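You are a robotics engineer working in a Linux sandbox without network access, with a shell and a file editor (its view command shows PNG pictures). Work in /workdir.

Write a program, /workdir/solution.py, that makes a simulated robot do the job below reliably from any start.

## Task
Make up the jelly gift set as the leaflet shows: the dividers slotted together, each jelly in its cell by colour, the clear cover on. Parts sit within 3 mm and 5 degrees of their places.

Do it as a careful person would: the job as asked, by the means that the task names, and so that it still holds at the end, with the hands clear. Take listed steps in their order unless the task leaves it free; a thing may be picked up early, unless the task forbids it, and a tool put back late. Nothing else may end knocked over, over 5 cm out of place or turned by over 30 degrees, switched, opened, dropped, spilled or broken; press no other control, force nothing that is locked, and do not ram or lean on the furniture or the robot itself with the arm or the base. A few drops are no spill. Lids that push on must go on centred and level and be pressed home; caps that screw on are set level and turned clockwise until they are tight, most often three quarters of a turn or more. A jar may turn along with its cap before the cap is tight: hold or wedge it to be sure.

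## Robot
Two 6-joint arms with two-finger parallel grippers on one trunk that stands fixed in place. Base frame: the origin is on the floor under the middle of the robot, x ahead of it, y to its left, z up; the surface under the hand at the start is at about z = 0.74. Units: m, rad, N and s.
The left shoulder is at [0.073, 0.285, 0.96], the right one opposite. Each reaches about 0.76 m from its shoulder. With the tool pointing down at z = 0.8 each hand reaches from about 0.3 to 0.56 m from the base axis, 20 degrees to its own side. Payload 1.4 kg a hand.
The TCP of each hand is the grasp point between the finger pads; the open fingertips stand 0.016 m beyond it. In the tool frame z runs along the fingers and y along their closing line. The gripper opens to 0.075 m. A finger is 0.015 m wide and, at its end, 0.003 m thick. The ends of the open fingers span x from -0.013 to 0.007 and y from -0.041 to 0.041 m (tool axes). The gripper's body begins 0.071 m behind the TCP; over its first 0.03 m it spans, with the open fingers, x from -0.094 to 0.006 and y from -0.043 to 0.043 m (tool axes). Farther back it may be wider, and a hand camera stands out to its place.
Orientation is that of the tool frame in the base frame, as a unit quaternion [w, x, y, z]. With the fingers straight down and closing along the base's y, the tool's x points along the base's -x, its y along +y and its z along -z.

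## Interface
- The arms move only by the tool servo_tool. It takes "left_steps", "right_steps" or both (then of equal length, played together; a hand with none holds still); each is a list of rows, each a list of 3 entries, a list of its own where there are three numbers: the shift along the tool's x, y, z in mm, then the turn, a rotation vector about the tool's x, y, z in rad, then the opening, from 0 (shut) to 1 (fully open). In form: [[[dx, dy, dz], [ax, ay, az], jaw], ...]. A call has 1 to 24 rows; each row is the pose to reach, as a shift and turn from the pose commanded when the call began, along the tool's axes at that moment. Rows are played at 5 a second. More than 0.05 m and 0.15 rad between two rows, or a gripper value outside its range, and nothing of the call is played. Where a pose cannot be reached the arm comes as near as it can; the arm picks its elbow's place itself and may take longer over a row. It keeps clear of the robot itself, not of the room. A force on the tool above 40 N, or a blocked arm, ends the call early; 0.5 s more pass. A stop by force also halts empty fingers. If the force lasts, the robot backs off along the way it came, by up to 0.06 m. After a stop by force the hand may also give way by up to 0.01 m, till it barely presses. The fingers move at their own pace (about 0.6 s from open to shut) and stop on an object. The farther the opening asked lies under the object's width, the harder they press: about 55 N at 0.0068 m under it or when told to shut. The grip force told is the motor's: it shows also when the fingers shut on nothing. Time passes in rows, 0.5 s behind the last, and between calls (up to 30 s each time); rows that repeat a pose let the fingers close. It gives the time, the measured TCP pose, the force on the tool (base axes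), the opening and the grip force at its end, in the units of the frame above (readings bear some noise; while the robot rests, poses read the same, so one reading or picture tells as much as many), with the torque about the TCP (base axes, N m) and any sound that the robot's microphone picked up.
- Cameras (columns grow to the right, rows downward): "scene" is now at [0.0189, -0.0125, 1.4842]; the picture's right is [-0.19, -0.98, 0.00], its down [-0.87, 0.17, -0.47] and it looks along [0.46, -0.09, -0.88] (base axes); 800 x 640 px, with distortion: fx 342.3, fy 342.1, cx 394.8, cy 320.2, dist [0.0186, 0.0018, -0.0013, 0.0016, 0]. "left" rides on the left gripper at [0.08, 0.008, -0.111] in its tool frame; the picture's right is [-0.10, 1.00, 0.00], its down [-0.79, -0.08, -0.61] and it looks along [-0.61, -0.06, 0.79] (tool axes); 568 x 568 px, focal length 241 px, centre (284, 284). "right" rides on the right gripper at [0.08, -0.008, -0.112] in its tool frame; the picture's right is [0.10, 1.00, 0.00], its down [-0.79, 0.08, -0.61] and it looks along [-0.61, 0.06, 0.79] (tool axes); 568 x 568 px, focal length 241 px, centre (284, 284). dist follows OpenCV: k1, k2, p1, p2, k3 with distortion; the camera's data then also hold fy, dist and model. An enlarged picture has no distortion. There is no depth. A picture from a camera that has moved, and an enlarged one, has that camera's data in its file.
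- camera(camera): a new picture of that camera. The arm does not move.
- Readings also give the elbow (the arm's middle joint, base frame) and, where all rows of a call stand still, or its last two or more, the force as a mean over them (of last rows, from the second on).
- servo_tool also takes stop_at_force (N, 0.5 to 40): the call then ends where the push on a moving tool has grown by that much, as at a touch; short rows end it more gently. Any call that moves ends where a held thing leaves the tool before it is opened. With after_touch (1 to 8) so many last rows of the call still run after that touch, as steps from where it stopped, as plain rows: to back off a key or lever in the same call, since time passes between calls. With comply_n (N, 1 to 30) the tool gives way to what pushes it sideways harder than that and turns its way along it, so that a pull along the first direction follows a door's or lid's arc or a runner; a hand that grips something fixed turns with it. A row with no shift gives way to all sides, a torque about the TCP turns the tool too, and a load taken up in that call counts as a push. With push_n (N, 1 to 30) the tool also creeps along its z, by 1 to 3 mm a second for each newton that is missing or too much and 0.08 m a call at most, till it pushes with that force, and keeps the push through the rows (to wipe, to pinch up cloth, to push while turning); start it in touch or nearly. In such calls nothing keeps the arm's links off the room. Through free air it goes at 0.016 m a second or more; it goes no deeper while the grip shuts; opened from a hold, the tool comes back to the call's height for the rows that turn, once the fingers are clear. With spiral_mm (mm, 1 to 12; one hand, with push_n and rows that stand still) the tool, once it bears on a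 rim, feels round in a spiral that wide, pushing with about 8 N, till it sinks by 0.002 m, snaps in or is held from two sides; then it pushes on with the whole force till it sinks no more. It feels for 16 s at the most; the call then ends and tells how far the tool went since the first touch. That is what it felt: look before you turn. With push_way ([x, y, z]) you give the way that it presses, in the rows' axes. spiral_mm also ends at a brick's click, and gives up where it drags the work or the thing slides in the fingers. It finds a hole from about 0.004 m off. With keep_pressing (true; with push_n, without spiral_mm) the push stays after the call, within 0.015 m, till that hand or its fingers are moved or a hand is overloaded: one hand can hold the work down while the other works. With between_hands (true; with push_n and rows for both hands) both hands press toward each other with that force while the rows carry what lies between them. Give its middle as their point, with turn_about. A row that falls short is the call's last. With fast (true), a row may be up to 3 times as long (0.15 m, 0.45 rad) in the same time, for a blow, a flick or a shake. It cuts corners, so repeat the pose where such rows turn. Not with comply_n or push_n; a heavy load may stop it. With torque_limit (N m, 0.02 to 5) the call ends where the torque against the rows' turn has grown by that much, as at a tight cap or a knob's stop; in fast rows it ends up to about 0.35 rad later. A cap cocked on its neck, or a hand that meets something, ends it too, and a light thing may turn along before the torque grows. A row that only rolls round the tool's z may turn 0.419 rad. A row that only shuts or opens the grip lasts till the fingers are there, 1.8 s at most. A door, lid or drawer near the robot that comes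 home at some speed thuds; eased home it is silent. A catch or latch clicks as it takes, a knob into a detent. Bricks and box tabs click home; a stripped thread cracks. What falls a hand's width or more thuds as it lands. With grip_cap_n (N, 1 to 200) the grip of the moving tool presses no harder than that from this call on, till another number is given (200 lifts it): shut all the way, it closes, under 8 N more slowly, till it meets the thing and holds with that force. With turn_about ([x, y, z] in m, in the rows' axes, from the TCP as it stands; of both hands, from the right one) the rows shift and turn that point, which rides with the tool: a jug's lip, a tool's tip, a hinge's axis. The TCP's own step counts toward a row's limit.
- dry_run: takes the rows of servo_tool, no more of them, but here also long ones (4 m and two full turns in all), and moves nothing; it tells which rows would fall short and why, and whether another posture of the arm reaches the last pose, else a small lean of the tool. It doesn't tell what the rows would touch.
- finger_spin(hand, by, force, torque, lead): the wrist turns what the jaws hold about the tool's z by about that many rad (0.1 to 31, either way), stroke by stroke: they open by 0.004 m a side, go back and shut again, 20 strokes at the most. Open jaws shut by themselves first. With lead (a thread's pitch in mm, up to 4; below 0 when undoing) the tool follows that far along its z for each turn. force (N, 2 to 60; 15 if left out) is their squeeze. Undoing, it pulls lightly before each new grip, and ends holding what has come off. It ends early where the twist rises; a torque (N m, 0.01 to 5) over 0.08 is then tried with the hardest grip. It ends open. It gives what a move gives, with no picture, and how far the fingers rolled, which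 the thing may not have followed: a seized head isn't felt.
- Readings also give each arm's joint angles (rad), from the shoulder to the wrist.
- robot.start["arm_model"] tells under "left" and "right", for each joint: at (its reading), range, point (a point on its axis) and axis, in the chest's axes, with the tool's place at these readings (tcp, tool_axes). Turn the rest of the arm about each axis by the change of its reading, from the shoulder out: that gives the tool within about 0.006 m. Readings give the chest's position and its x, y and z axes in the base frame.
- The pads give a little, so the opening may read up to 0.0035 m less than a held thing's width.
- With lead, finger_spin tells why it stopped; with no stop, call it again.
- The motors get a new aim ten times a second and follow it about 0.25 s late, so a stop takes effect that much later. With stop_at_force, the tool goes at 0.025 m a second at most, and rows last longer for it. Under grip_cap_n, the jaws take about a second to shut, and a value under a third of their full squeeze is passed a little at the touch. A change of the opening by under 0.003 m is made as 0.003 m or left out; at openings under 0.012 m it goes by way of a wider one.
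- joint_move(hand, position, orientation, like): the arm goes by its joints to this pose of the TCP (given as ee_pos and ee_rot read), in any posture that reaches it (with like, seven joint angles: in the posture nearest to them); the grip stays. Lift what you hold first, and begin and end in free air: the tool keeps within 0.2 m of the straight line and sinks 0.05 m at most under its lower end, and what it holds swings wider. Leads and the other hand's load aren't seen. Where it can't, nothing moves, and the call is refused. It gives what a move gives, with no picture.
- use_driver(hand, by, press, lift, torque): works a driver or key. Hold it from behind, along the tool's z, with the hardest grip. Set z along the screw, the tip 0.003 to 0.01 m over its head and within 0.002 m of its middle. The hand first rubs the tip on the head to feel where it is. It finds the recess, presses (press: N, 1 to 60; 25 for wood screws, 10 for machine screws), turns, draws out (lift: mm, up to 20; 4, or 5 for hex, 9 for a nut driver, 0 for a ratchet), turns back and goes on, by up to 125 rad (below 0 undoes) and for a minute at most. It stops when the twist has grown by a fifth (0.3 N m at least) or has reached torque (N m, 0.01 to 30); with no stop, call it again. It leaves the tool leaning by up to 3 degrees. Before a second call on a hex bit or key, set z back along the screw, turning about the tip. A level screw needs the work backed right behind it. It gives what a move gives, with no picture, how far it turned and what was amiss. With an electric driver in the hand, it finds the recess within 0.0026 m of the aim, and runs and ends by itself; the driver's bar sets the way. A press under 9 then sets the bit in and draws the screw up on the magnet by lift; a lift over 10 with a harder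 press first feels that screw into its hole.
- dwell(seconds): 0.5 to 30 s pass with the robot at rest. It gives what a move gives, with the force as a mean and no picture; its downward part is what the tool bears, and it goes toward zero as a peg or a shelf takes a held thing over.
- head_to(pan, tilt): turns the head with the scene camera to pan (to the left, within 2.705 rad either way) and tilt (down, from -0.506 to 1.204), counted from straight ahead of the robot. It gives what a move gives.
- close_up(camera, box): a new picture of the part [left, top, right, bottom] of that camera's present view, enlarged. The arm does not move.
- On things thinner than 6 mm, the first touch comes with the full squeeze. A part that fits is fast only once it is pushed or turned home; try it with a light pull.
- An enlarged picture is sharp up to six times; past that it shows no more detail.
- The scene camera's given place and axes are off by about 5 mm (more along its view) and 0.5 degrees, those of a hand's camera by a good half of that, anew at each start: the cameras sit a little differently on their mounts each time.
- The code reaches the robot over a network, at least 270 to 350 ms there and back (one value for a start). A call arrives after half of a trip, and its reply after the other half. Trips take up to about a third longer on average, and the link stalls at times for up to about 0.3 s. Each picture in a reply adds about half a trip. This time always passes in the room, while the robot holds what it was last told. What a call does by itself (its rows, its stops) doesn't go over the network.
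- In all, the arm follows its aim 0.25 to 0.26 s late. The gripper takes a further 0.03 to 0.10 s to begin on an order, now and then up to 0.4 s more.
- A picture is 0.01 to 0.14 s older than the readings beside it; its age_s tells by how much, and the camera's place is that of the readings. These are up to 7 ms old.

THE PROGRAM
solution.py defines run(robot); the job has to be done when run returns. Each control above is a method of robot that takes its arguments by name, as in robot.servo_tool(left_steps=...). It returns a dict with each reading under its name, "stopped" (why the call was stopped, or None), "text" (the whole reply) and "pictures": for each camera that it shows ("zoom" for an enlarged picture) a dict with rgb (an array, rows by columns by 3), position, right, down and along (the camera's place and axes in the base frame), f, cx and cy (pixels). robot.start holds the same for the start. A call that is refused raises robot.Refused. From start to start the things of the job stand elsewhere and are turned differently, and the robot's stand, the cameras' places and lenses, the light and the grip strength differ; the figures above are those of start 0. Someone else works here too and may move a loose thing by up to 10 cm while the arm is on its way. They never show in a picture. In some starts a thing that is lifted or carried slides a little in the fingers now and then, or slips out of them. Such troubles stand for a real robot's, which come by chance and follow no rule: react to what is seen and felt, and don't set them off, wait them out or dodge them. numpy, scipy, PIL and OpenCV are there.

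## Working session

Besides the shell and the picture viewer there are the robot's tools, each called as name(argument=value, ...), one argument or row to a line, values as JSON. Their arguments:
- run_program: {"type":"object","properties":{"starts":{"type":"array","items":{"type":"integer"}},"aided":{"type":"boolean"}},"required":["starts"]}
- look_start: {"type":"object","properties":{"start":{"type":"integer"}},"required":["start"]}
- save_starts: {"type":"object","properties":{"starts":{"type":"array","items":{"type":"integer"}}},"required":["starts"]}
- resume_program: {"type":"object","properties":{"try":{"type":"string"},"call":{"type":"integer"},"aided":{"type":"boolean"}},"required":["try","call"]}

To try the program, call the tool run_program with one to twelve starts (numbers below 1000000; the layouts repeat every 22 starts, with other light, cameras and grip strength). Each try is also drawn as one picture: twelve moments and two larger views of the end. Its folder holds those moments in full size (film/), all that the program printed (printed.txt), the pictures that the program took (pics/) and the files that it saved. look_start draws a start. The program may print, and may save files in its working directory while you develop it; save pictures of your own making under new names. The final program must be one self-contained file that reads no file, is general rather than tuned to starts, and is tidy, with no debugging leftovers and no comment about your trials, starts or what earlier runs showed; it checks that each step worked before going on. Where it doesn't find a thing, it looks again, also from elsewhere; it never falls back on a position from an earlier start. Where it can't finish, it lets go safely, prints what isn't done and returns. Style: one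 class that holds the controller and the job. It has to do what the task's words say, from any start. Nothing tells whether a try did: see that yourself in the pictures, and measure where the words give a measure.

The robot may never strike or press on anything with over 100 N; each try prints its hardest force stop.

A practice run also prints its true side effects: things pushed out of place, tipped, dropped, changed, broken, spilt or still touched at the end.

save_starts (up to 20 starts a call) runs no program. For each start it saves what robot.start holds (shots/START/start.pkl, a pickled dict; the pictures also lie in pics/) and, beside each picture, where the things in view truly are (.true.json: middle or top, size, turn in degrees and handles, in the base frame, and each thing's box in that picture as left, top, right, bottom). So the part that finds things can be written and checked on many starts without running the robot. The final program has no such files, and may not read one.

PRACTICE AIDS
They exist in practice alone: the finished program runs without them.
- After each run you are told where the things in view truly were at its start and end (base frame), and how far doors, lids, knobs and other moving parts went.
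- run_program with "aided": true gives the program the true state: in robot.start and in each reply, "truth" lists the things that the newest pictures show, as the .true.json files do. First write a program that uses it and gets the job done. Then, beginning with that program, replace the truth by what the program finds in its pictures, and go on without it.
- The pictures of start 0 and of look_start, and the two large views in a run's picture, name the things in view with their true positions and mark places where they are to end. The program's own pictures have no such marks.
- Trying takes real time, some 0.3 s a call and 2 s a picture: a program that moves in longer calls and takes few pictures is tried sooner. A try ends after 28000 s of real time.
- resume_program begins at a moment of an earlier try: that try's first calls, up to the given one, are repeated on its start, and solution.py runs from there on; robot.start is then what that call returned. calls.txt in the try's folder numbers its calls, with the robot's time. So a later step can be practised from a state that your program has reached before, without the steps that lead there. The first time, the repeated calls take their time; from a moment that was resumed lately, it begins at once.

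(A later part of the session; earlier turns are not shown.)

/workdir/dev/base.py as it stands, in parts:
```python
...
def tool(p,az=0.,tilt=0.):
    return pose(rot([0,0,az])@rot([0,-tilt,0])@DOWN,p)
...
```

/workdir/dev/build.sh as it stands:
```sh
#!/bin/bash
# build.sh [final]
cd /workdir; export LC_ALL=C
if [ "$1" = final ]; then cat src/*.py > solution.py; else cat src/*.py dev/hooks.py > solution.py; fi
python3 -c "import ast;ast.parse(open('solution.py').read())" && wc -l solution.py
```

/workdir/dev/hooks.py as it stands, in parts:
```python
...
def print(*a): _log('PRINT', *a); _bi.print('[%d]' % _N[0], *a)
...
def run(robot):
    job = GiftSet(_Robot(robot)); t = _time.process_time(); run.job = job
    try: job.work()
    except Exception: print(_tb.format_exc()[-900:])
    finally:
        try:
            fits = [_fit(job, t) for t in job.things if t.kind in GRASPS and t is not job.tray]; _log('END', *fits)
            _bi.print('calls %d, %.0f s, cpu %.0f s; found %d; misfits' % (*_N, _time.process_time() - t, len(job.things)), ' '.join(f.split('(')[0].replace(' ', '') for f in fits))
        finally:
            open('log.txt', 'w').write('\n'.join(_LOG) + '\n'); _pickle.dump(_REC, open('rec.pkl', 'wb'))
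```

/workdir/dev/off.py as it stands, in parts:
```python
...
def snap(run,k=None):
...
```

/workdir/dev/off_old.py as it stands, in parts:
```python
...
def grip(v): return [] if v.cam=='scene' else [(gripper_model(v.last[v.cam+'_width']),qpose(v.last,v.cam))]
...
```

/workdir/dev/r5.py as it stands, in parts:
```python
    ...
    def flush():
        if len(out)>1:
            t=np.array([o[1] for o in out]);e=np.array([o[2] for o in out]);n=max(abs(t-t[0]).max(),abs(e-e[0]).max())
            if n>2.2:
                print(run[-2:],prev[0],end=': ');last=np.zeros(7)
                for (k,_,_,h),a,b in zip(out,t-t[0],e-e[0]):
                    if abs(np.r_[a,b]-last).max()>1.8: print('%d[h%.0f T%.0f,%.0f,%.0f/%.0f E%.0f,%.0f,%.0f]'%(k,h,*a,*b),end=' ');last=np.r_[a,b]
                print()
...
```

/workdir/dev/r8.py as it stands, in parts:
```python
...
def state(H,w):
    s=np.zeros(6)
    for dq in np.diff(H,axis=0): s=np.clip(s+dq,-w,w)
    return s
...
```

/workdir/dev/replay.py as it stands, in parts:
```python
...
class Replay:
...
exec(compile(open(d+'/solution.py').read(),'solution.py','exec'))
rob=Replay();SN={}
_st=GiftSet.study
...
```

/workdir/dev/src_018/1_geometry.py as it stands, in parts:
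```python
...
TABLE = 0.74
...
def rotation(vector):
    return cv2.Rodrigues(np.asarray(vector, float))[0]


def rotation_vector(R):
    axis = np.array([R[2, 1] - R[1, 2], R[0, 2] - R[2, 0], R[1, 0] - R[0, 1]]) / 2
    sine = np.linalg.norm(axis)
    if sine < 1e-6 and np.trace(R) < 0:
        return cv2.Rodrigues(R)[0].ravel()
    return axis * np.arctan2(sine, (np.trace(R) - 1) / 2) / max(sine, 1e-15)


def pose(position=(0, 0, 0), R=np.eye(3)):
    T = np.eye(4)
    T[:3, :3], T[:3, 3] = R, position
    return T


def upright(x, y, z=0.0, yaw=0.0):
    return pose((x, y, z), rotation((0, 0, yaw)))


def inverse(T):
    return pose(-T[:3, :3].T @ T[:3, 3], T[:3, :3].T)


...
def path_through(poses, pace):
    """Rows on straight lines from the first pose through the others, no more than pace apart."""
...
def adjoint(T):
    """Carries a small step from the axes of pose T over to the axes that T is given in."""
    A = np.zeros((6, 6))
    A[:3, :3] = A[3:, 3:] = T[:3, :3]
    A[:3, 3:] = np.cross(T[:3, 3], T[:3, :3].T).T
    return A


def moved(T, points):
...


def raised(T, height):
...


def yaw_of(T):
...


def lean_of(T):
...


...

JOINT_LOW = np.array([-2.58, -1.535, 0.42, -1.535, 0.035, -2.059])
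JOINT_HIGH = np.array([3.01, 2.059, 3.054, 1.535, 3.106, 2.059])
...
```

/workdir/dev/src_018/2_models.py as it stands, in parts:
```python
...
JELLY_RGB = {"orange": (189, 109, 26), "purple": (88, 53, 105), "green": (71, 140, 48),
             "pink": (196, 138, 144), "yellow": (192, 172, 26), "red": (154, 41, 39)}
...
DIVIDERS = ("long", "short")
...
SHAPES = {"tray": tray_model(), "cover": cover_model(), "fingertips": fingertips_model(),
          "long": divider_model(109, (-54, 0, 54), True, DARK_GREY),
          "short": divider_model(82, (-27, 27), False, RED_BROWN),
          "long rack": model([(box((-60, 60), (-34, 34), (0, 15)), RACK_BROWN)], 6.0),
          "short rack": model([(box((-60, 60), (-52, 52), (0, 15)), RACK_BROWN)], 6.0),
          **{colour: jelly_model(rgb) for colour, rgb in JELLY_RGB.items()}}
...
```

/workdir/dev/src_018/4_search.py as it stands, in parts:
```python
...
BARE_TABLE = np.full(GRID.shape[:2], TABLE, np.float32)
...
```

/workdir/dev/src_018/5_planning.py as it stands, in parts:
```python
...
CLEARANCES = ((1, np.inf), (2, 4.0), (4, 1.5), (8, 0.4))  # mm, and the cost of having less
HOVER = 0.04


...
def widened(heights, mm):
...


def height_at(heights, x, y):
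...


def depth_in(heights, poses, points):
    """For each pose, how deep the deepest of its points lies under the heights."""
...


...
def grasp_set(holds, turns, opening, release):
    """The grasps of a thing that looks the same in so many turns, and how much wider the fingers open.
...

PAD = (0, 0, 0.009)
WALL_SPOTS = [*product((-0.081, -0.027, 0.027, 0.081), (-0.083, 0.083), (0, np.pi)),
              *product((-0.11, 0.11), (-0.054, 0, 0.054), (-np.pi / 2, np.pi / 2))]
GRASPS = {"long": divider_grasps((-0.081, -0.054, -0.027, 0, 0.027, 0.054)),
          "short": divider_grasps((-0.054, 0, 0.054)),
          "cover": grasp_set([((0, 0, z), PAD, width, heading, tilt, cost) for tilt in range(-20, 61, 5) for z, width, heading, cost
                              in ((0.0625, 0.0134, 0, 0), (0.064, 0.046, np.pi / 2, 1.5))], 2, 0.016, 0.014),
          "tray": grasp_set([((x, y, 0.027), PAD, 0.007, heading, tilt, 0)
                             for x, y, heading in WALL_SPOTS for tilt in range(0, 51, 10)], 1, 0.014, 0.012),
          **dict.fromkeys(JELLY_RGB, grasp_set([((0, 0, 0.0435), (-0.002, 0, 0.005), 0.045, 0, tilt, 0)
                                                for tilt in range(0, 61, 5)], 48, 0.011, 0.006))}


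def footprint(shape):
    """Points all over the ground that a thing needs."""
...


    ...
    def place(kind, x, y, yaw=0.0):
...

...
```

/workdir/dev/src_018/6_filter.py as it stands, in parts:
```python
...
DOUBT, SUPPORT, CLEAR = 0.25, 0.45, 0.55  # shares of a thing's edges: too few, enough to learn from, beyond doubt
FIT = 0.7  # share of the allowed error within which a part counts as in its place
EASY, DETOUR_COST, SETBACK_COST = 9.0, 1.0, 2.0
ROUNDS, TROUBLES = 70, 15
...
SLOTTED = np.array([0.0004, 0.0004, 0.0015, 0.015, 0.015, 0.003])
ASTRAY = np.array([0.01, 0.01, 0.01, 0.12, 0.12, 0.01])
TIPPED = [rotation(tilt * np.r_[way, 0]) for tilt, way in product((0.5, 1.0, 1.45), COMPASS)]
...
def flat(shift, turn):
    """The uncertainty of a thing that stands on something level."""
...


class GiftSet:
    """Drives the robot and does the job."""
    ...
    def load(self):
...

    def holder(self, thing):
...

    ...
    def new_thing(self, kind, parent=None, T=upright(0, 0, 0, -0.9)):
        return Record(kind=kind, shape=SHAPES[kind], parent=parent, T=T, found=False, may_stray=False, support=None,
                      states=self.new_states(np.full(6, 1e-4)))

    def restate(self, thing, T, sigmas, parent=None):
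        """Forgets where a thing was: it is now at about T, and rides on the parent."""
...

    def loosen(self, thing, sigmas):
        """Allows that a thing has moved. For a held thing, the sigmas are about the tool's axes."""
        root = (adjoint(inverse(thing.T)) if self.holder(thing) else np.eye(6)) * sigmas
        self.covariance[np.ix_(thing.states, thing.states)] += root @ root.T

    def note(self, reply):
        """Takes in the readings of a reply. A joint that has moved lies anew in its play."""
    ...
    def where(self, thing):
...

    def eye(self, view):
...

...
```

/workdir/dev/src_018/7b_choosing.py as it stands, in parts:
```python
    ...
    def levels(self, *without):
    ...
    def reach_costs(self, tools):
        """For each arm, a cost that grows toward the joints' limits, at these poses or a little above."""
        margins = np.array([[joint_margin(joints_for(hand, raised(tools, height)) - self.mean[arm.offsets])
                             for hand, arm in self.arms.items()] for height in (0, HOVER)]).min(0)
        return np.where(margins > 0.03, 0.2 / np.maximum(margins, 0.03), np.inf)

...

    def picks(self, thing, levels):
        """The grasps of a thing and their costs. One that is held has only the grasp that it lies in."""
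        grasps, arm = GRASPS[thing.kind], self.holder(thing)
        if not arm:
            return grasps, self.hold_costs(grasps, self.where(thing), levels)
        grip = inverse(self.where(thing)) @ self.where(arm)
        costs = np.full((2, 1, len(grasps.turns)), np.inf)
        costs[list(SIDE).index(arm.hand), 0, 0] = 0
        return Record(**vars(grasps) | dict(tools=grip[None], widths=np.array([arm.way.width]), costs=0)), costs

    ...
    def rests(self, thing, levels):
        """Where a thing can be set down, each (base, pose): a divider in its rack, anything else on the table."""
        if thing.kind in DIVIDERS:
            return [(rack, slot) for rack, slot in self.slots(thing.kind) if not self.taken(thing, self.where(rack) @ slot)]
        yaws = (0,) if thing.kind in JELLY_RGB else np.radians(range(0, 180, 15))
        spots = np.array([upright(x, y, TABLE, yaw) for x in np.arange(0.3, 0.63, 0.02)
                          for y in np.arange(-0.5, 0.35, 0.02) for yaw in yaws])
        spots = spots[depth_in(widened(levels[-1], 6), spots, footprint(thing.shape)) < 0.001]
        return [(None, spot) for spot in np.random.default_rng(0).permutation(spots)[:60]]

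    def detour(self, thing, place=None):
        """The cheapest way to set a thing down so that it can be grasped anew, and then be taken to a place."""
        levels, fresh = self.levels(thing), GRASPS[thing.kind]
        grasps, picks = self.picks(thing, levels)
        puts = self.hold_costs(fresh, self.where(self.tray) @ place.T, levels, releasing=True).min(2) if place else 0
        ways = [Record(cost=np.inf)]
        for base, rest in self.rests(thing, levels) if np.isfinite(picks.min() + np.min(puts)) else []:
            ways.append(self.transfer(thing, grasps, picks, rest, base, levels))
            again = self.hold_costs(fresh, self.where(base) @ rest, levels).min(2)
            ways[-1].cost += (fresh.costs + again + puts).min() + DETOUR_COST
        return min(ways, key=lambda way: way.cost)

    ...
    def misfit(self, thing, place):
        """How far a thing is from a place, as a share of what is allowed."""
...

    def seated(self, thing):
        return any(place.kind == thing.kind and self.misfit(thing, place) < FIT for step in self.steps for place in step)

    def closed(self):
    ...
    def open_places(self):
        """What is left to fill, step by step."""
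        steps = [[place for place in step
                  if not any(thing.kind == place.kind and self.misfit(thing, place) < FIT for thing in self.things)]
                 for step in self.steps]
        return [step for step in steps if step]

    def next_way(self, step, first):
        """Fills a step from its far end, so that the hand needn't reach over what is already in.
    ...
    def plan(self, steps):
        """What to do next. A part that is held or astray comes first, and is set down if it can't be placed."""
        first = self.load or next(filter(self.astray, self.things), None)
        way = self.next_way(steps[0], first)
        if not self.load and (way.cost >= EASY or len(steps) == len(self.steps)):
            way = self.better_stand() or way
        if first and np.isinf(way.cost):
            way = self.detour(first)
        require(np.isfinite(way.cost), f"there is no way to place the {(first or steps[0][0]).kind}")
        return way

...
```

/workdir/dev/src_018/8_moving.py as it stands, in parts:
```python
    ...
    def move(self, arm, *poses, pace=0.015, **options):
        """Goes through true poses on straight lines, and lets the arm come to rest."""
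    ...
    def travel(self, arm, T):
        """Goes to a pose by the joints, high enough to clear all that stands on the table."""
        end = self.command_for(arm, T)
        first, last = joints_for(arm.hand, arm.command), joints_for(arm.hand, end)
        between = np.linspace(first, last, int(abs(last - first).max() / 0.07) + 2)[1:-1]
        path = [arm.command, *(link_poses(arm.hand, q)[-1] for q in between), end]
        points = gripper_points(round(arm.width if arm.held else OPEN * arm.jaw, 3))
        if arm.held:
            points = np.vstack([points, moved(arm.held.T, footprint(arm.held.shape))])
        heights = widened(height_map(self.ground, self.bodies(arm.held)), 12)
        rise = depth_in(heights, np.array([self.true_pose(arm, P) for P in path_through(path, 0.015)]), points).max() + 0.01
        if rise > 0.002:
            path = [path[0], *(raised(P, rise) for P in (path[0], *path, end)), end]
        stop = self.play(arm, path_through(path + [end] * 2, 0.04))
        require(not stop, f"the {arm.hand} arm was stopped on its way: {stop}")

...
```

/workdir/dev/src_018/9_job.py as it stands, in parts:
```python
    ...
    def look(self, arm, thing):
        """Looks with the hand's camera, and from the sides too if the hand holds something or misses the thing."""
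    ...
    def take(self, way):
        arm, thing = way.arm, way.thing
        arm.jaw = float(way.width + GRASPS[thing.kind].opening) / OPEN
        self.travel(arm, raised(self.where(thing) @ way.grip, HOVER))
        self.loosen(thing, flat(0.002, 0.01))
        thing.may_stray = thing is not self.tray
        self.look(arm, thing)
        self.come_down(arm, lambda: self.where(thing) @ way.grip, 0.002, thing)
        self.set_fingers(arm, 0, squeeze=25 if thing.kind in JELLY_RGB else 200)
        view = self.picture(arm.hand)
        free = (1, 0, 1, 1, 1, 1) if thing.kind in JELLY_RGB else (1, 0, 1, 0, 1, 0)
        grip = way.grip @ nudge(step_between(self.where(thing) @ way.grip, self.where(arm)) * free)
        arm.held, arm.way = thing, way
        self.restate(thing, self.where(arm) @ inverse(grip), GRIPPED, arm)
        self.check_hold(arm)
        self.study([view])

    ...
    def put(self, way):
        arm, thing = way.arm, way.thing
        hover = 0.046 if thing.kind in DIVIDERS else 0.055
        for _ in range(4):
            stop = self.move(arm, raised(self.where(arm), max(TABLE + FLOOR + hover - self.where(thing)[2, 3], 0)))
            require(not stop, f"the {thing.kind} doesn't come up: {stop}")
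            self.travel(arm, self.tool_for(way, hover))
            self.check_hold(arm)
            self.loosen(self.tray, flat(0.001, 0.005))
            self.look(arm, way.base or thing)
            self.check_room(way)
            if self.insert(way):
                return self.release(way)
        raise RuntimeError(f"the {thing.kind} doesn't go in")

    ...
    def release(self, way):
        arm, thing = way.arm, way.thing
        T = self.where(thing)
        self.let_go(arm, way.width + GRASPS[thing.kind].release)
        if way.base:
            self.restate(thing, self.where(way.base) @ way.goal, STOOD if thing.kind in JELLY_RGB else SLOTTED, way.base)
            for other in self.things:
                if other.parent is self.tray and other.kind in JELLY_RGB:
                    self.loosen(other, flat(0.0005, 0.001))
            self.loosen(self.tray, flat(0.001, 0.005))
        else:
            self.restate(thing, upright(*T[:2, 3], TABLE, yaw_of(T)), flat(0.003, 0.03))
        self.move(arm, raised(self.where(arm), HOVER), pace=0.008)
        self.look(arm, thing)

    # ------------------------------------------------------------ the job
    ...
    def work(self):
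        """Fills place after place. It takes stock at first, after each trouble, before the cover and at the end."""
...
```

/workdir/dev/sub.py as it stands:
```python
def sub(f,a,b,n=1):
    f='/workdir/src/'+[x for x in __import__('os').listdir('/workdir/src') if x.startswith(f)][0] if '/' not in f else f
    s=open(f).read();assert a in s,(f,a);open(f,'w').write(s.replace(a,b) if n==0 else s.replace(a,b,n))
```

```bash
cd /workdir && cat dev/pics.py; rm -f v/a.png; R=018 C=3 python3 dev/pics.py 48:387 48:391 48:407 48:408 48:409 48:402; python3 - <<'E'
import pickle,numpy as np
R=pickle.load(open('runs/018_start48/rec.pkl','rb'))
for k in list(range(388,402))+[405,406,410,411]:
    n,kw,r=R[k]
    if n=='servo_tool': print(k,round(r['time'],1),r['right_ee_pos'],r['right_joint angles'],r['right_contact_force'],r['right_grip_force'],kw.get('stop_at_force'),[np.round(x[0],0).tolist() for x in kw['right_steps'][:3]])
print(R[393][2]['text'][:900])
E
```

```text
# pics.py run:call ... : pictures of these calls side by side (env Z = size)
import sys,os;exec(open('/workdir/dev/util.py').read())
def files(d):
    R=pickle.load(open(d+'/rec.pkl','rb'));F=iter([f for f in sorted(glob.glob(d+'/pics/*.png')) if not os.path.basename(f).startswith('000')])
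    F=iter(sorted(F,key=lambda f:int(os.path.basename(f).split('_')[0])))
    return {k:next(F) for k,(n,kw,r) in enumerate(R) if k and r['pictures']}
if __name__=='__main__':
    ims=[];Z=int(os.environ.get('Z',480))
    for a in sys.argv[1:]:
        run,k=a.split(':');M=files('runs/'+(run if '_' in run else os.environ.get('R','015')+'_start'+run));k=min(M,key=lambda j:abs(j-int(k)-.1))
        im=cv2.imread(M[k])[...,::-1];o=np.zeros((Z,Z,3),'uint8');s=min(Z/im.shape[1],Z/im.shape[0]);im=cv2.resize(im,None,fx=s,fy=s,interpolation=cv2.INTER_AREA)[:Z,:Z];o[:im.shape[0],:im.shape[1]]=im
        cv2.putText(o,run[-2:]+':%d'%k,(5,20),0,.7,(255,255,0),2);ims.append(o)
    save('v/a.png',grid(ims,min(int(os.environ.get('C',3)),len(ims))))
388 670.1 [0.5759, -0.0002, 0.8053] [0.504, 1.194, 0.0, 0.702, 0.737, 1.436, -0.202] [3.9, 1.3, 0.2] 0.1 25 [[-2.0, 0.0, -1.0], [-5.0, 1.0, -1.0], [-5.0, 1.0, -1.0]]
390 672.6 [0.5765, -0.0005, 0.805] [0.503, 1.187, 0.0, 0.717, 0.721, 1.44, -0.202] [-6.1, -2.4, 0.0] 21.8 None [[0.0, -0.0, -0.0]]
392 675.4 [0.5753, -0.0008, 0.8591] [0.504, 1.178, 0.0, 0.522, 0.925, 1.44, -0.202] [-6.3, -3.0, -1.1] 21.7 None [[-7.0, 0.0, -12.0], [-14.0, 0.0, -23.0], [-21.0, 0.0, -35.0]]
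393 677.4 [0.5659, -0.0086, 0.8308] [0.503, 1.227, 0.0, 0.515, 0.96, 1.445, -0.204] [-0.5, -0.6, 2.4] 21.7 None [[0.0, -0.0, 1.0], [0.0, -0.0, 1.0], [0.0, -0.0, 1.0]]
394 678.7 [0.5676, -0.0092, 0.8377] [0.501, 1.216, 0.0, 0.511, 0.962, 1.452, -0.206] [7.1, 3.6, -1.7] 21.9 None [[-3.0, 0.0, -6.0], [-6.0, 0.0, -12.0], [-8.0, 1.0, -19.0]]
395 680.1 [0.5617, -0.0132, 0.8494] [0.501, 1.19, 0.0, 0.513, 1.004, 1.456, -0.204] [6.1, 2.5, 0.4] 21.2 None [[-7.0, 1.0, -18.0], [-7.0, 1.0, -18.0], [-3.0, -18.0, -23.0]]
396 681.7 [0.5494, -0.0216, 0.828] [0.501, 1.216, 0.0, 0.529, 1.038, 1.461, -0.208] [0.9, 0.0, -2.5] 21.2 None [[-3.0, 0.0, -6.0], [-5.0, 0.0, -13.0], [-6.0, 1.0, -20.0]]
397 683.3 [0.5446, -0.0297, 0.8486] [0.492, 1.189, 0.0, 0.499, 1.114, 1.459, -0.209] [0.9, -1.0, -4.0] 22.7 None [[-7.0, 2.0, -28.0], [-7.0, 2.0, -28.0], [2.0, -34.0, -39.0]]
398 684.8 [0.5389, -0.0325, 0.85] [0.492, 1.183, 0.0, 0.501, 1.141, 1.461, -0.213] [3.5, 2.0, -0.7] 22.6 None [[-2.0, 0.0, -6.0], [-4.0, 1.0, -13.0], [-4.0, 1.0, -20.0]]
399 686.1 [0.5336, -0.035, 0.8471] [0.494, 1.185, 0.0, 0.504, 1.161, 1.461, -0.211] [5.9, 3.5, -1.0] 21.9 None [[-2.0, 0.0, -7.0], [-2.0, 0.0, -7.0], [8.0, -34.0, -17.0]]
400 687.7 [0.5258, -0.04, 0.8564] [0.492, 1.169, 0.0, 0.494, 1.215, 1.461, -0.213] [6.6, 2.1, 0.6] 21.7 None [[-2.0, 0.0, -6.0], [-3.0, 1.0, -13.0], [-3.0, 2.0, -20.0]]
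401 693.0 [0.321, -0.5901, 0.885] [-0.855, 0.407, 0.0, 1.703, 0.749, 1.524, -0.023] [0.7, -2.4, -1.5] 21.6 None [[10.0, -34.0, -9.0], [23.0, -66.0, -18.0], [38.0, -97.0, -27.0]]
405 703.6 [0.5731, -0.0013, 0.857] [0.506, 1.161, 0.0, 0.562, 0.906, 1.442, -0.197] [-3.1, -1.1, -1.7] 22.1 None [[-13.0, 27.0, 4.0], [-23.0, 56.0, 7.0], [-31.0, 87.0, 10.0]]
406 704.6 [0.5753, -0.0005, 0.859] [0.504, 1.168, 0.0, 0.546, 0.908, 1.442, -0.197] [-6.5, -2.5, -1.6] 21.7 None [[-0.0, -0.0, -0.0]]
410 709.6 [0.5533, -0.0139, 0.8341] [0.51, 1.223, 0.0, 0.497, 1.033, 1.461, -0.204] [-3.2, -2.0, -4.0] 21.9 25 [[21.0, 4.0, -6.0], [45.0, 9.0, -12.0], [45.0, 9.0, -12.0]]
411 710.9 [0.5483, -0.0177, 0.8282] [0.51, 1.227, 0.0, 0.508, 1.049, 1.466, -0.206] [3.8, 1.0, -4.0] 22.1 None [[-3.0, 0.0, -6.0], [-4.0, 0.0, -13.0], [-6.0, 1.0, -20.0]]
time: 677.4
left_ee_pos: [0.3392, 0.4052, 1.1032]
left_ee_rot: [0.327, 0.201, 0.92, -0.074]
left_contact_force: [-0.1, 0.1, 0.5]
left_mean force: [-0.15, -0.54, 0.17]
left_torque: [-0.01, 0.0, -0.01]
left_width: 0.0141
left_grip_force: 0.1
left_joint angles: [-0.564, -0.096, 0.0, 1.48, 1.342, 1.011, -0.871]
left_elbow: [0.055, 0.297, 1.2229]
right_ee_pos: [0.5659, -0.0086, 0.8308]
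right_ee_rot: [0.207, -0.35, 0.909, 0.094]
right_contact_force: [-0.5, -0.6, 2.4]
right_mean force: [-16.16, -8.3, -3.54]
right_torque: [-0.04, 0.12, -0.01]
right_width: 0.0435
right_grip_force: 21.7
right_joint angles: [0.503, 1.227, 0.0, 0.515, 0.96, 1.445, -0.204]
right_elbow: [0.2951, -0.1711, 1.0489]
right joints allow a turn about the tool's z of: [2.269, -1.745]
chest position: [-0.0, 0.0002, 0.9601]
chest axes: [[1.0, 0.0, 0.0001], [0.0, 1.0, 0.0], [-0.0001, 0.0, 1.0]]
head pan, tilt: [-0.108, 0.881]
st
```

View /workdir/v/a.png

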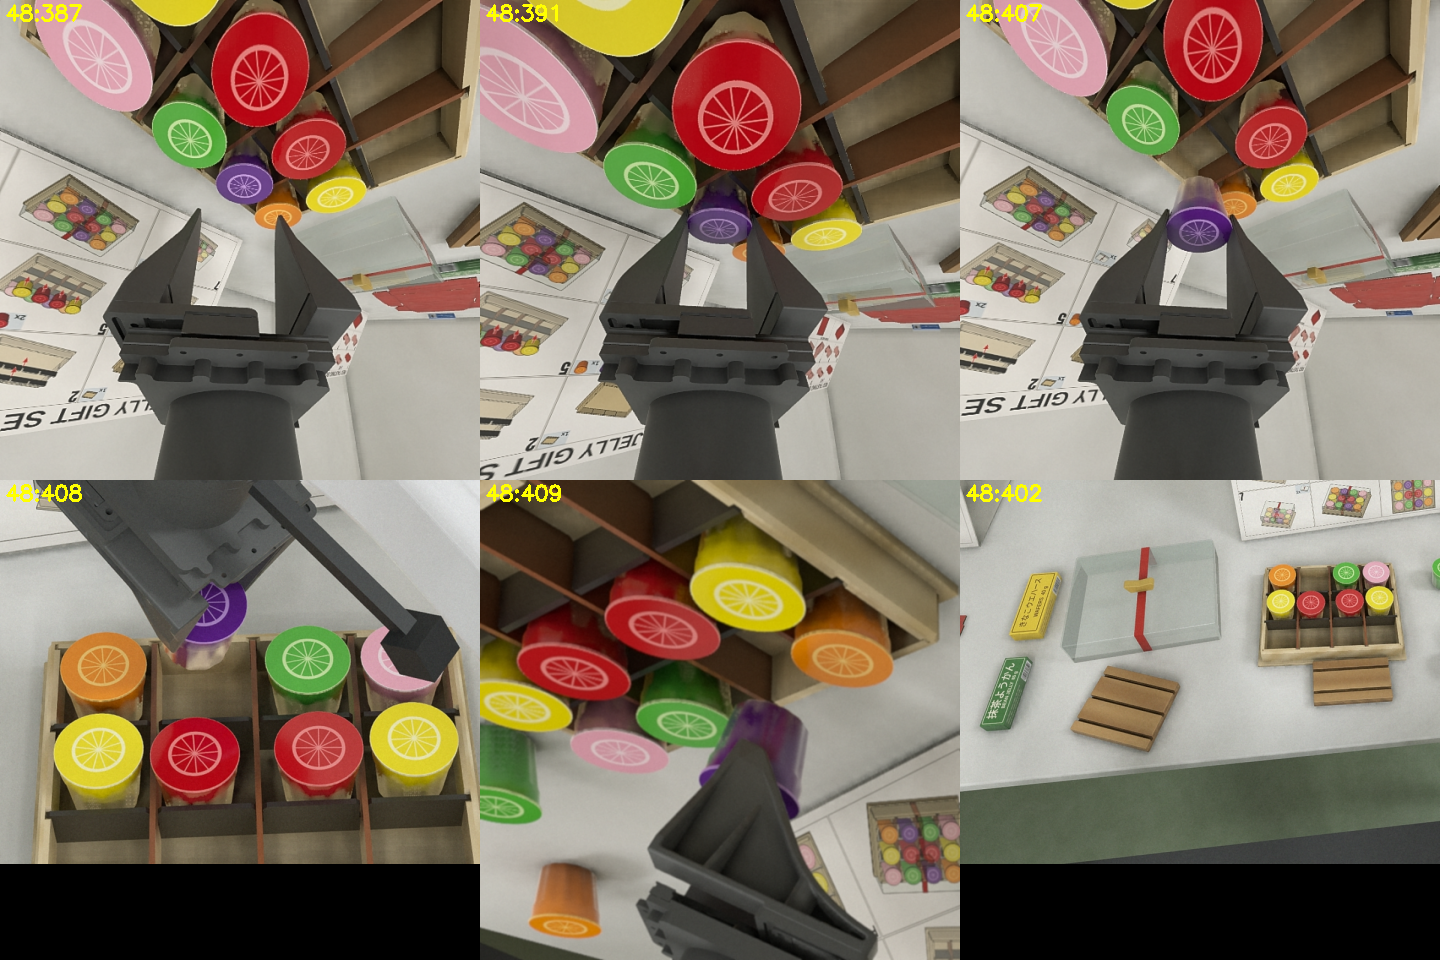

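```bash
cd /workdir && cat > dev/q3.py <<'E'
import pickle,glob,sys,numpy as np
A=[];M=[]
for d in sorted(sum((glob.glob('runs/%s_*'%r) for r in sys.argv[1:]),[])):
    R=pickle.load(open(d+'/rec.pkl','rb'));m=[]
    for n,kw,r in R:
        if n!='servo_tool': continue
        h='left' if 'left_steps' in kw else 'right';e=r[h+'_joint angles'][3]
        A.append((e,np.linalg.norm(r[h+'_contact_force']),bool(r['stopped']) and 'force' in r['stopped']));m.append(e)
    M.append('%s:%.2f'%(d[-2:],min(m)))
A=np.array(A);print(*M)
for a,b in zip([.4,.5,.55,.6,.65,.7,.8,.9,1.1,1.4],[.5,.55,.6,.65,.7,.8,.9,1.1,1.4,3]):
    s=A[(A[:,0]>=a)&(A[:,0]<b)]
    if len(s): print(a,len(s),'F med %.1f max %.1f'%(np.median(s[:,1]),s[:,1].max()),'stops',int(s[:,2].sum()))
E
python3 dev/q3.py 016 017 018; W=170 dev/L 018_start48 200 385 'WAY|FIT|pu.[0-9]' | grep -E 'WAY|FIT|pu' | cut -c1-110 | head -40
```

```text
23:0.55 26:0.65 28:0.55 29:0.70 30:0.25 33:0.66 35:0.30 26:0.66 28:0.38 29:0.54 30:0.42 36:0.43 37:0.64 38:0.39 39:0.69 40:0.43 41:0.45 42:0.53 43:0.60 44:0.61 45:0.66 46:0.59 47:0.55 48:0.49 49:0.53 50:0.66 51:0.68 52:0.40 53:0.59 54:0.53 55:0.75
0.4 27 F med 4.5 max 8.0 stops 5
0.5 39 F med 4.8 max 9.2 stops 13
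0.55 29 F med 3.7 max 10.7 stops 0
0.6 42 F med 3.3 max 10.3 stops 1
0.65 81 F med 3.0 max 9.6 stops 0
0.7 396 F med 2.8 max 10.2 stops 0
0.8 661 F med 2.3 max 21.5 stops 1
0.9 1558 F med 2.1 max 9.0 stops 0
1.1 1212 F med 1.8 max 8.5 stops 0
1.4 2809 F med 1.6 max 36.2 stops 7
209 FIT sh 0.18(-0.3 -0.2 -0.1)0.9 et (0.2 -2.5 -0.1) tilt 0.8/0
209 WAY orange right cost 1.9 tilt 35 from (390 -326 786) to (577 25 746) 
233 FIT or 0.19(0.6 0.1 0.1)0.2 et (1.9 1.4 0.0) tilt 0.1/0
233 WAY purple right cost 1.6 tilt 35 from (536 -331 786) to (573 -28 746) 
235 see r tr59 or'32 pu93
237 see r tr70 or'43 pu75
239 see r tr72 pu*65
244 see slr tr88/69/89 pu*71/68
248 see slr tr79/51/84 pu*75/59
251 see r tr91 pu'93
251 FIT pu 0.69(1.4 -1.5 0.2)0.4 et (-233.0 160.1 6.4) tilt 0.4/0
251 WAY green right cost 1.3 tilt 25 from (370 -525 787) to (568 -83 746) 
253 see r tr67 or'39 pu'35 gr93
277 FIT gr 0.55(1.4 -0.9 0.2)0.4 et (1.5 -1.2 0.1) tilt 0.4/0
277 WAY pink right cost 1.2 tilt 20 from (465 -254 788) to (564 -136 746) 
299 FIT pi 0.35(-0.0 -1.0 0.2)0.3 et (2.0 -2.3 0.2) tilt 0.3/0
299 WAY yellow right cost 1.5 tilt 25 from (465 -422 787) to (523 30 746) 
321 FIT ye 0.20(-0.5 -0.3 0.1)0.2 et (0.6 2.2 0.1) tilt 0.2/0
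321 WAY red right cost 1.2 tilt 25 from (455 -516 787) to (519 -24 746) 
339 FIT re 0.33(0.9 -0.4 0.2)0.4 et (-0.1 0.7 0.2) tilt 0.4/0
339 WAY red right cost 1.4 tilt 25 from (606 -377 787) to (514 -79 746) 
363 FIT re 0.26(0.7 0.0 0.2)0.5 et (0.8 -1.1 0.2) tilt 0.5/0
363 WAY yellow right cost 1.2 tilt 20 from (539 -507 788) to (511 -133 746) 
385 FIT ye 0.36(0.7 -0.8 0.2)0.4 et (0.5 -2.3 0.2) tilt 0.4/0
385 WAY purple right cost 3.2 tilt 25 from (569 -34 793) to (574 -30 746) 
```

```bash
cd /workdir && cat dev/fake.py | head -60; rm -f v/a.png; R=018 C=4 Z=400 python3 dev/pics.py 51:351 51:352 51:353 51:354
```

```text
# kinematic fake robot: catches Python errors; pictures are the survey's, later matches are faked
import pickle,sys,os
exec(compile(open('/workdir/solution.py').read(),'solution.py','exec'))
exec(open('/workdir/dev/util.py').read())
from scipy.spatial.transform import Rotation as Rot
class Fake:
    Refused=KeyError
    def __init__(s,i):
        s.i=i;s.start=pickle.load(open(f'/workdir/shots/{i}/start.pkl','rb'));s.n=0;s.w={h:.075 for h in SIDE};s.t=0
        s.T={h:pose(s.start[h+'_ee_pos'],Rot.from_quat(np.roll(s.start[h+'_ee_rot'],-1)).as_matrix()) for h in SIDE}
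    def reply(s):
        r=dict(stopped=None,text='',time=s.t)
        for h,T in s.T.items(): r.update({h+'_ee_pos':T[:3,3],h+'_ee_rot':np.roll(Rot.from_matrix(T[:3,:3]).as_quat(),1),h+'_joint angles':np.insert(joints_for(h,T),2,0),h+'_width':s.w[h],h+'_contact_force':[0,0,0]})
        return r
    def servo_tool(s,left_steps=None,right_steps=None,**k):
        h,rows=('left',left_steps) if left_steps else ('right',right_steps);assert 1<=len(rows)<=24;P=s.T[h]
        for p,a,j in rows:
            T=s.T[h]@nudge(np.r_[np.array(p)/1e3,a]);d=step_between(P,T);assert np.linalg.norm(d[:3])<.05 and np.linalg.norm(d[3:])<.15 and 0<=j<=1 and type(j) is float;P=T
            if joint_margin(joints_for(h,T))<0: _log('LIMIT',joints_for(h,T).round(2));_bi.print('LIMIT',_N[0],joints_for(h,T).round(2))
        s.T[h]=P;s.w[h]=max(j*.075,WAY[0].width if j==0 else 0);s.t+=.5+.2*len(rows);return s.reply()
    def pic(s,c):
        if c=='scene': s.n+=1;return load(f'/workdir/sv/{s.i}/{"rl"[s.n%2]}.pk')
        p=load(f'/workdir/sv/{s.i}/R1.pk');C=s.T[c]@run.job.arms[c].camera;p.update(position=C[:3,3],right=C[:3,0],down=C[:3,1],along=C[:3,2]);return p
    def close_up(s,camera,box): return dict(pictures=dict(zoom=s.pic(camera)))
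    def camera(s,camera): return dict(pictures={camera:s.pic(camera)})
WAY=[None];_wrap('carry_out',before=lambda s,w:WAY.__setitem__(0,w))
_o2=GiftSet.observe
def ob(s,v,t,*a,**k):
    if s.robot.r.n<=2 and not v.arm: return _o2(s,v,t,*a,**k)
    t.sensitivity=np.zeros((1,6));return .9
GiftSet.observe=ob
os.chdir('/tmp')
for i in map(int,sys.argv[1:]): _LOG.clear();run(Fake(i))
```

View /workdir/v/a.png

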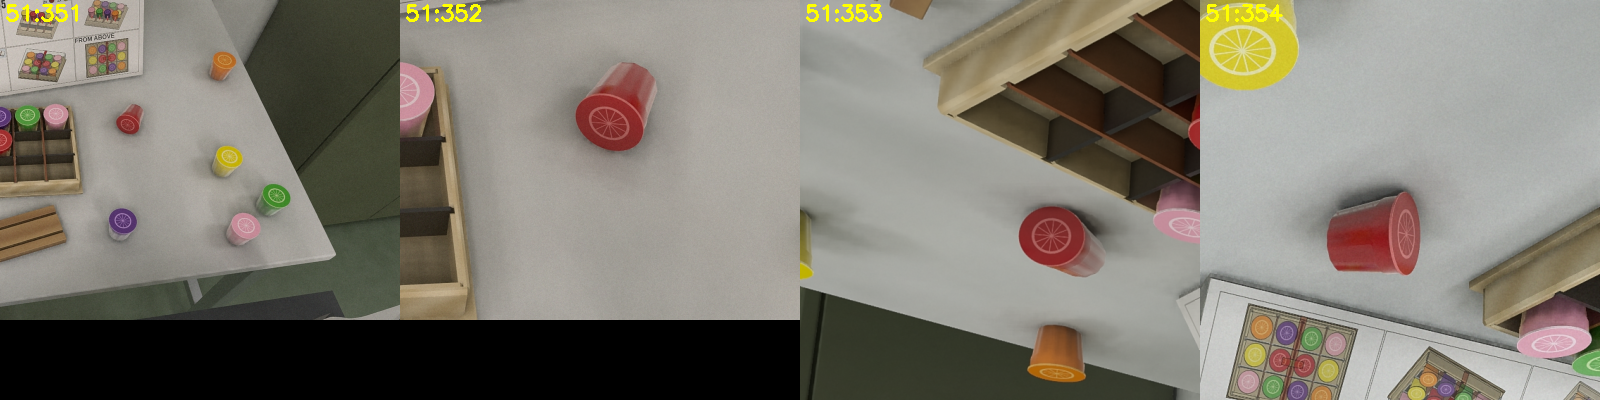

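```bash
cd /workdir && python3 - <<'E'
import pickle
R=pickle.load(open('runs/018_start51/rec.pkl','rb'))
for k in (350,351,354,360,370,381):
    print(k,R[k][2].get('time'),[(t['centre'],t['yaw'],t['tilt']) for t in R[k][2].get('truth',[]) if t['tilt']>20])
E
python3 - <<'E'
exec(open('/workdir/dev/sub.py').read())
sub('1','JOINT_LOW = np.array([-2.58, -1.535, 0.42, -1.535, 0.035, -2.059])','JOINT_LOW = np.array([-2.58, -1.535, 0.58, -1.535, 0.035, -2.059])  # the elbow stays bent')
sub('5','''HOVER = 0.04
''','''HOVER, CARRY = 0.04, 0.055  # how high the hand waits over a thing, and holds one over its goal
''')
sub('5','''PAD = (0, 0, 0.009)
''','''def jelly_grasps(tilts):
    return grasp_set([((0, 0, 0.0435), (-0.002, 0, 0.005), 0.045, 0, tilt, 0) for tilt in tilts], 48, 0.011, 0.006)


PAD = (0, 0, 0.009)
''')
sub('5','''          **dict.fromkeys(JELLY_RGB, grasp_set([((0, 0, 0.0435), (-0.002, 0, 0.005), 0.045, 0, tilt, 0)
                                                for tilt in range(0, 61, 5)], 48, 0.011, 0.006))}
''','''          **dict.fromkeys(JELLY_RGB, jelly_grasps(range(0, 61, 5)))}
TIPPED_GRASPS = jelly_grasps([sign * tilt for sign in (-1, 1) for tilt in (*range(20, 60, 5), *range(60, 131, 10))])
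ON_ITS_SIDE = pose((0, 0, 0.017), rotation((0, 1.446, 0)))
''')
sub('6','''FIT = 0.7  # share of the allowed error within which a part counts as in its place
EASY, DETOUR_COST, SETBACK_COST = 9.0, 1.0, 2.0''','''FIT, KEPT = 0.7, 0.85  # shares of the allowed error within which a part is accepted, and then left, in its place
EASY, DETOUR_COST, SETBACK_COST, LYING_COST = 9.0, 1.0, 2.0, 20.0''')
sub('6','''T=T, found=False, may_stray=False, support=None,
                      states=''','''T=T, found=False, may_stray=False, accepted=False,
                      support=None, states=''')
sub('6','''        """Allows that a thing has moved. For a held thing, the sigmas are about the tool's axes."""
        root = (adjoint(inverse(thing.T)) if self.holder(thing) else np.eye(6)) * sigmas
''','''        """Allows that a thing has moved, by sigmas along its parent's axes. One that is held turns about the tool."""
        root = adjoint(inverse(thing.T if self.holder(thing) else pose(R=thing.T[:3, :3]))) * sigmas
''')
sub('7b','for height in (0, HOVER)]','for height in (0, CARRY)]')
sub('7b','''        grasps, arm = GRASPS[thing.kind], self.holder(thing)
''','''        grasps, arm = TIPPED_GRASPS if self.tipped(thing) else GRASPS[thing.kind], self.holder(thing)
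''')
sub('7b','''    def picks(self''','''    def tipped(self, thing):
        return thing.kind in JELLY_RGB and lean_of(self.where(thing)) > 0.4

    def picks(self''')
sub('7b','''        """Where a thing can be set down, each (base, pose): a divider in its rack, anything else on the table."""
''','''        """Where a thing can be set down, each (base, pose): a divider in its rack, anything else on the table.

        A tipped jelly may also be laid down again, turned so that it can be stood up from there."""
''')
sub('7b','''        yaws = (0,) if thing.kind in JELLY_RGB else np.radians(range(0, 180, 15))
        spots = np.array([upright(x, y, TABLE, yaw) for x in np.arange(0.3, 0.63, 0.02)
                          for y in np.arange(-0.5, 0.35, 0.02) for yaw in yaws])
        spots = spots[depth_in(widened(levels[-1], 6), spots, footprint(thing.shape)) < 0.001]
        return [(None, spot) for spot in np.random.default_rng(0).permutation(spots)[:60]]
''','''        spots = np.array([upright(x, y, TABLE, yaw) for x in np.arange(0.3, 0.63, 0.02)
                          for y in np.arange(-0.5, 0.35, 0.02) for yaw in np.radians(range(0, 360, 15))])
        spots, heights = np.random.default_rng(0).permutation(spots), widened(levels[-1], 6)
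        rests = list(spots[depth_in(heights, spots, footprint(thing.shape)) < 0.001][:60])
        if self.tipped(thing):
            rests += list(spots[depth_in(heights, spots, 2.5 * footprint(thing.shape)) < 0.001][:120] @ ON_ITS_SIDE)
        return [(None, rest) for rest in rests]
''')
sub('7b','''(fresh.costs + again + puts).min() + DETOUR_COST
''','''(fresh.costs + again + puts).min() + DETOUR_COST + LYING_COST * (lean_of(rest) > 1)
''')
sub('7b','''    def seated(self, thing):
        return any(place.kind == thing.kind and self.misfit(thing, place) < FIT for step in self.steps for place in step)
''','''    def fills(self, thing, place):
        return thing.kind == place.kind and self.misfit(thing, place) < (KEPT if thing.accepted else FIT)

    def seated(self, thing):
        return any(self.fills(thing, place) for step in self.steps for place in step)
''')
sub('7b','''        steps = [[place for place in step
                  if not any(thing.kind == place.kind and self.misfit(thing, place) < FIT for thing in self.things)]
                 for step in self.steps]
''','''        steps = [[place for place in step if not any(self.fills(thing, place) for thing in self.things)]
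                 for step in self.steps]
''')
sub('7b','''        way = self.next_way(steps[0], first)
''','''        way = self.detour(first) if first and self.tipped(first) else self.next_way(steps[0], first)
''')
sub('7b','''        if not self.load and (way.cost >= EASY or len(steps) == len(self.steps)):''','''        if not first and (way.cost >= EASY or len(steps) == len(self.steps)):''')
sub('9','''hover = 0.046 if thing.kind in DIVIDERS else 0.055''','''hover = 0.046 if thing.kind in DIVIDERS else CARRY''')
sub('9','''        thing.may_stray = thing is not self.tray
''','''        thing.may_stray, thing.accepted = thing is not self.tray, False
''')
sub('9','''            self.restate(thing, upright(*T[:2, 3], TABLE, yaw_of(T)), flat(0.003, 0.03))
        self.move(arm, raised(self.where(arm), HOVER), pace=0.008)
        self.look(arm, thing)
''','''            turn = rotation_vector(T[:3, :3] @ way.goal[:3, :3].T) * (0, 0, 1)
            self.restate(thing, pose((*T[:2, 3], way.goal[2, 3]), rotation(turn) @ way.goal[:3, :3]), flat(0.003, 0.03))
        self.move(arm, raised(self.where(arm), HOVER), pace=0.008)
        self.look(arm, thing)
        thing.accepted = self.seated(thing)
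''')
sub('8','path_through(path + [end] * 2, 0.04))','path_through(path + [end] * 2, 0.025 if arm.held else 0.04))')
E
grep -n "loosen(" src/*.py | cut -c1-150
```

```text
350 None [([0.562, -0.27, 0.761], 101.0, 82)]
351 None [([0.562, -0.27, 0.761], 101.0, 82)]
354 None [([0.562, -0.27, 0.761], 101.0, 82)]
360 None [([0.562, -0.27, 0.761], 101.0, 82)]
370 None [([0.562, -0.27, 0.761], 101.0, 82)]
381 None [([0.562, -0.27, 0.761], 101.0, 82)]
src/6_filter.py:93:        self.loosen(thing, sigmas)
src/6_filter.py:95:    def loosen(self, thing, sigmas):
src/7a_sensing.py:35:            slides = [(lambda: None, 0)] + [(lambda: self.loosen(thing, SLIDE), 0.15)] * (len(views) > 1)
src/9_job.py:42:        self.loosen(thing, flat(0.002, 0.01))
src/9_job.py:80:                self.loosen(self.tray, flat(0.001, 0.005))
src/9_job.py:99:            self.loosen(self.tray, flat(0.001, 0.005))
src/9_job.py:118:                    self.loosen(other, flat(0.0005, 0.001))
src/9_job.py:119:            self.loosen(self.tray, flat(0.001, 0.005))
```

```bash
cd /workdir && python3 - <<'E'
exec(open('/workdir/dev/sub.py').read())
sub('6','ASTRAY = np.array([0.01, 0.01, 0.01, 0.12, 0.12, 0.01])','ASTRAY = np.array([0.01, 0.01, 0.01, 0.12, 0.12, 0.12])')
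sub('7b','''        way = self.detour(first) if first and self.tipped(first) else self.next_way(steps[0], first)
''','''        lying = first and not self.load and self.tipped(first)
        way = self.detour(first) if lying else self.next_way(steps[0], first)
''')
sub('/workdir/dev/hooks.py','''    try: job.work()
''','''    if '_STATE' in globals():
        import base64, zlib
        D = _pickle.loads(zlib.decompress(base64.b64decode(_STATE))); D.update(robot=job.robot, troubles=job.troubles); fresh = vars(job.roster[1]); job.__dict__ = D
        for x in job.roster: x.shape = SHAPES[x.kind]; [vars(x).setdefault(k, v) for k, v in fresh.items()]
        job.note(robot.start)
    try: job.work()
''')
s=open('dev/replay.py').read();s=s[:s.index('rob=Replay()')]+'''rob=Replay();_g=GiftSet.get_ready
def g(self):
    if rob.k>=int(sys.argv[2]):
        import base64,zlib
        self.robot=self.troubles=None
        for v in self.lenses.values(): v.rgb=v.channels=None
        for t in self.roster: t.shape=None
        open('/workdir/dev/state_%s.py'%os.path.basename(d),'w').write('_STATE = %r\\n'%base64.b64encode(zlib.compress(pickle.dumps(self.__dict__))));sys.stdout.write('state at call %d\\n'%rob.k);sys.stdout.flush();os._exit(0)
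    _g(self)
GiftSet.get_ready=g
os.chdir('/tmp');run(rob)
'''
open('dev/state.py','w').write(s)
E
dev/build.sh; (python3 dev/fake.py $(seq 0 21) > /tmp/fake.txt 2>&1 &) ; python3 dev/state.py runs/018_start51 346; ls -la dev/state_*; sed -n 344,348p runs/018_start51/calls.txt | cut -c1-100
```

```text
1489 solution.py
[222] the purple is not where it should be
[346] the right arm was stopped on its way: stopped in row 5 (right hand): the held thing left the tool; the commanded pose is now the measured one
state at call 346
-rw-r--r-- 1 agent agent 773865 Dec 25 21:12 dev/state_018_start51.py
344 633.9 s camera
345 636.6 s servo_tool
346 639.0 s servo_tool
347 640.2 s servo_tool
348 642.7 s servo_tool
```

```bash
cd /workdir && cat > dev/l1.py <<'E'
# lying jelly: can it be stood up?
exec(open('/workdir/dev/off.py').read())
rng=np.random.default_rng(int(sys.argv[1]));out=[]
for n in range(int(sys.argv[2])):
    job,v,tr=snap('018_start51',336);job.ground=BARE_TABLE
    for x in job.roster: x.accepted=False
    t=[x for x in job.things if x.kind=='red' and x.parent is None][0];H=widened(job.levels(t)[0],30)
    while True:
        x,y,a=rng.uniform(.3,.68),rng.uniform(-.5,-.1),rng.uniform(0,360)
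        T=upright(x,y,TABLE,np.radians(a))@ON_ITS_SIDE;c=moved(T,t.shape.middle)
        if height_at(H,c[0],c[1])<TABLE+.001: break
    job.restate(t,T,flat(.001,.01));o='%.2f %.2f lid%4.0f:'%(x,y,a);t0=time.time()
    for step in range(3):
        w=job.detour(t)
        if np.isinf(w.cost): o+=' NONE';break
        P=job.where(t)@w.grip;o+=' [%s c%.0f pick%.0f a%.0f %s]'%(w.arm.hand[0],w.cost,np.degrees(np.arccos(-P[2,2])),np.degrees(np.arccos(-w.grip[2,2])),'lie' if lean_of(w.goal)>1 else 'up')
        job.restate(t,w.goal,flat(.001,.01))
        if lean_of(w.goal)<1: break
    print(o,'%.0fs'%(time.time()-t0))
E
python3 dev/l1.py 0 24; cut -c1-70 /tmp/fake.txt | grep -v "made up" | head -30
```

```text
0.54 -0.39 lid  15: [r c30 pick19 a100 lie] [r c3 pick43 a40 up] 4s
0.53 -0.21 lid 196: [r c2 pick53 a30 up] 2s
0.66 -0.17 lid   1: [r c36 pick49 a130 lie] [r c4 pick29 a55 up] 5s
0.41 -0.33 lid  10: [r c27 pick15 a70 lie] [r c2 pick53 a30 up] 5s
0.53 -0.35 lid 359: [r c30 pick19 a100 lie] [r c3 pick43 a40 up] 5s
0.67 -0.23 lid 234: [r c2 pick53 a30 up] 2s
0.56 -0.34 lid  49: [r c29 pick17 a90 lie] [r c3 pick43 a40 up] 4s
0.57 -0.29 lid 112: [r c3 pick43 a40 up] 2s
0.44 -0.27 lid 116: [r c3 pick48 a35 up] 2s
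0.53 -0.36 lid 141: [r c2 pick53 a30 up] 2s
0.64 -0.41 lid 224: [r c2 pick53 a30 up] 2s
0.60 -0.41 lid  19: [r c32 pick28 a110 lie] [r c3 pick43 a40 up] 4s
0.52 -0.38 lid 242: [r c3 pick43 a40 up] 2s
0.34 -0.25 lid 334: [r c4 pick29 a55 up] 2s
0.46 -0.25 lid 358: [r c28 pick8 a80 lie] [r c3 pick43 a40 up] 4s
0.66 -0.32 lid 273: NONE 0s
0.49 -0.29 lid 283: [r c4 pick40 a45 up] 2s
0.46 -0.21 lid 256: [r c3 pick43 a40 up] 2s
0.65 -0.11 lid   5: NONE 0s
0.63 -0.11 lid 345: [r c34 pick40 a120 lie] [r c3 pick43 a40 up] 4s
0.61 -0.31 lid  84: [r c27 pick19 a70 lie] [r c2 pick53 a30 up] 4s
0.50 -0.32 lid 335: [r c28 pick10 a90 lie] [r c3 pick43 a40 up] 4s
0.59 -0.29 lid 334: [r c31 pick28 a110 lie] [r c3 pick43 a40 up] 4s
0.43 -0.33 lid 348: [r c27 pick8 a80 lie] [r c3 pick43 a40 up] 4s
```

```bash
cd /workdir && sleep 200; cut -c1-50 /tmp/fake.txt | grep -v "made up" | tr '\n' ';' | head -c 1500; pgrep -f fake.py; dev/build.sh; cat dev/state_018_start51.py >> solution.py
```

```text
7582
1489 solution.py
```

resume_program(
  try="018_start51",
  call=346,
  aided=true,
)

```text
start 51: the program crashed; ended at 639 s after 0 calls; force stops 0; side effects: none; picture: runs/019_start51/film.png
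truly, at the start (base frame, m): wooden gift tray middle [0.518, -0.04, 0.757], turned -95.0 degrees; long divider middle [0.338, -0.04, 0.762], turned -80.0 degrees; long divider middle [0.373, -0.034, 0.762], turned -80.0 degrees; short divider middle [0.291, 0.232, 0.762], turned -88.0 degrees; short divider middle [0.327, 0.233, 0.762], turned -88.0 degrees; short divider middle [0.363, 0.235, 0.762], turned -88.0 degrees; orange jelly middle [0.298, -0.288, 0.762], turned -112.0 degrees; purple jelly middle [0.339, -0.195, 0.762], turned -100.0 degrees; green jelly middle [0.576, -0.248, 0.762], turned -35.0 degrees; pink jelly middle [0.302, -0.393, 0.762], turned -59.0 degrees; yellow jelly middle [0.511, -0.421, 0.762], turned -67.0 degrees; red jelly middle [0.59, -0.389, 0.762], turned 89.0 degrees; red jelly middle [0.436, -0.502, 0.762], turned -79.0 degrees; yellow jelly middle [0.435, -0.412, 0.762], turned -84.0 degrees; pink jelly middle [0.469, -0.233, 0.762], turned 149.0 degrees; green jelly middle [0.348, -0.464, 0.762], turned -80.0 degrees
truly, at the end (base frame, m): wooden gift tray middle [0.523, -0.037, 0.757], turned -95.0 degrees; long divider middle [0.55, -0.039, 0.76], turned -95.0 degrees; long divider middle [0.496, -0.035, 0.76], turned -95.0 degrees; short divider middle [0.523, -0.037, 0.76], turned 175.0 degrees; short divider middle [0.527, 0.017, 0.76], turned -5.0 degrees; short divider middle [0.518, -0.091, 0.76], turned 175.0 degrees; orange jelly middle [0.583, 0.041, 0.768], turned -95.0 degrees; purple jelly middle [0.339, -0.195, 0.762], turned -100.0 degrees; green jelly middle [0.574, -0.069, 0.768], turned -4.0 degrees; pink jelly middle [0.302, -0.393, 0.762], turned -59.0 degrees; yellow jelly middle [0.53, 0.043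, 0.768], turned 18.0 degrees; red jelly middle [0.562, -0.27, 0.761], turned 101.0 degrees; red jelly middle [0.525, -0.011, 0.768], turned 13.0 degrees; yellow jelly middle [0.435, -0.412, 0.762], turned -84.0 degrees; pink jelly middle [0.569, -0.122, 0.768], turned 143.0 degrees; green jelly middle [0.348, -0.464, 0.762], turned -80.0 degrees
Traceback (most recent call last):
  File "solution.py", line 1476, in run
    job = GiftSet(_Robot(robot)); t = _time.process_time(); run.job = job
  File "solution.py", line 672, in __init__
    arm.command, arm.camera = arm.read, inverse(arm.read) @ self.lenses[hand].stated
                                                            ~~~~~~~~~~~^^^^^^
KeyError: 'left'
```

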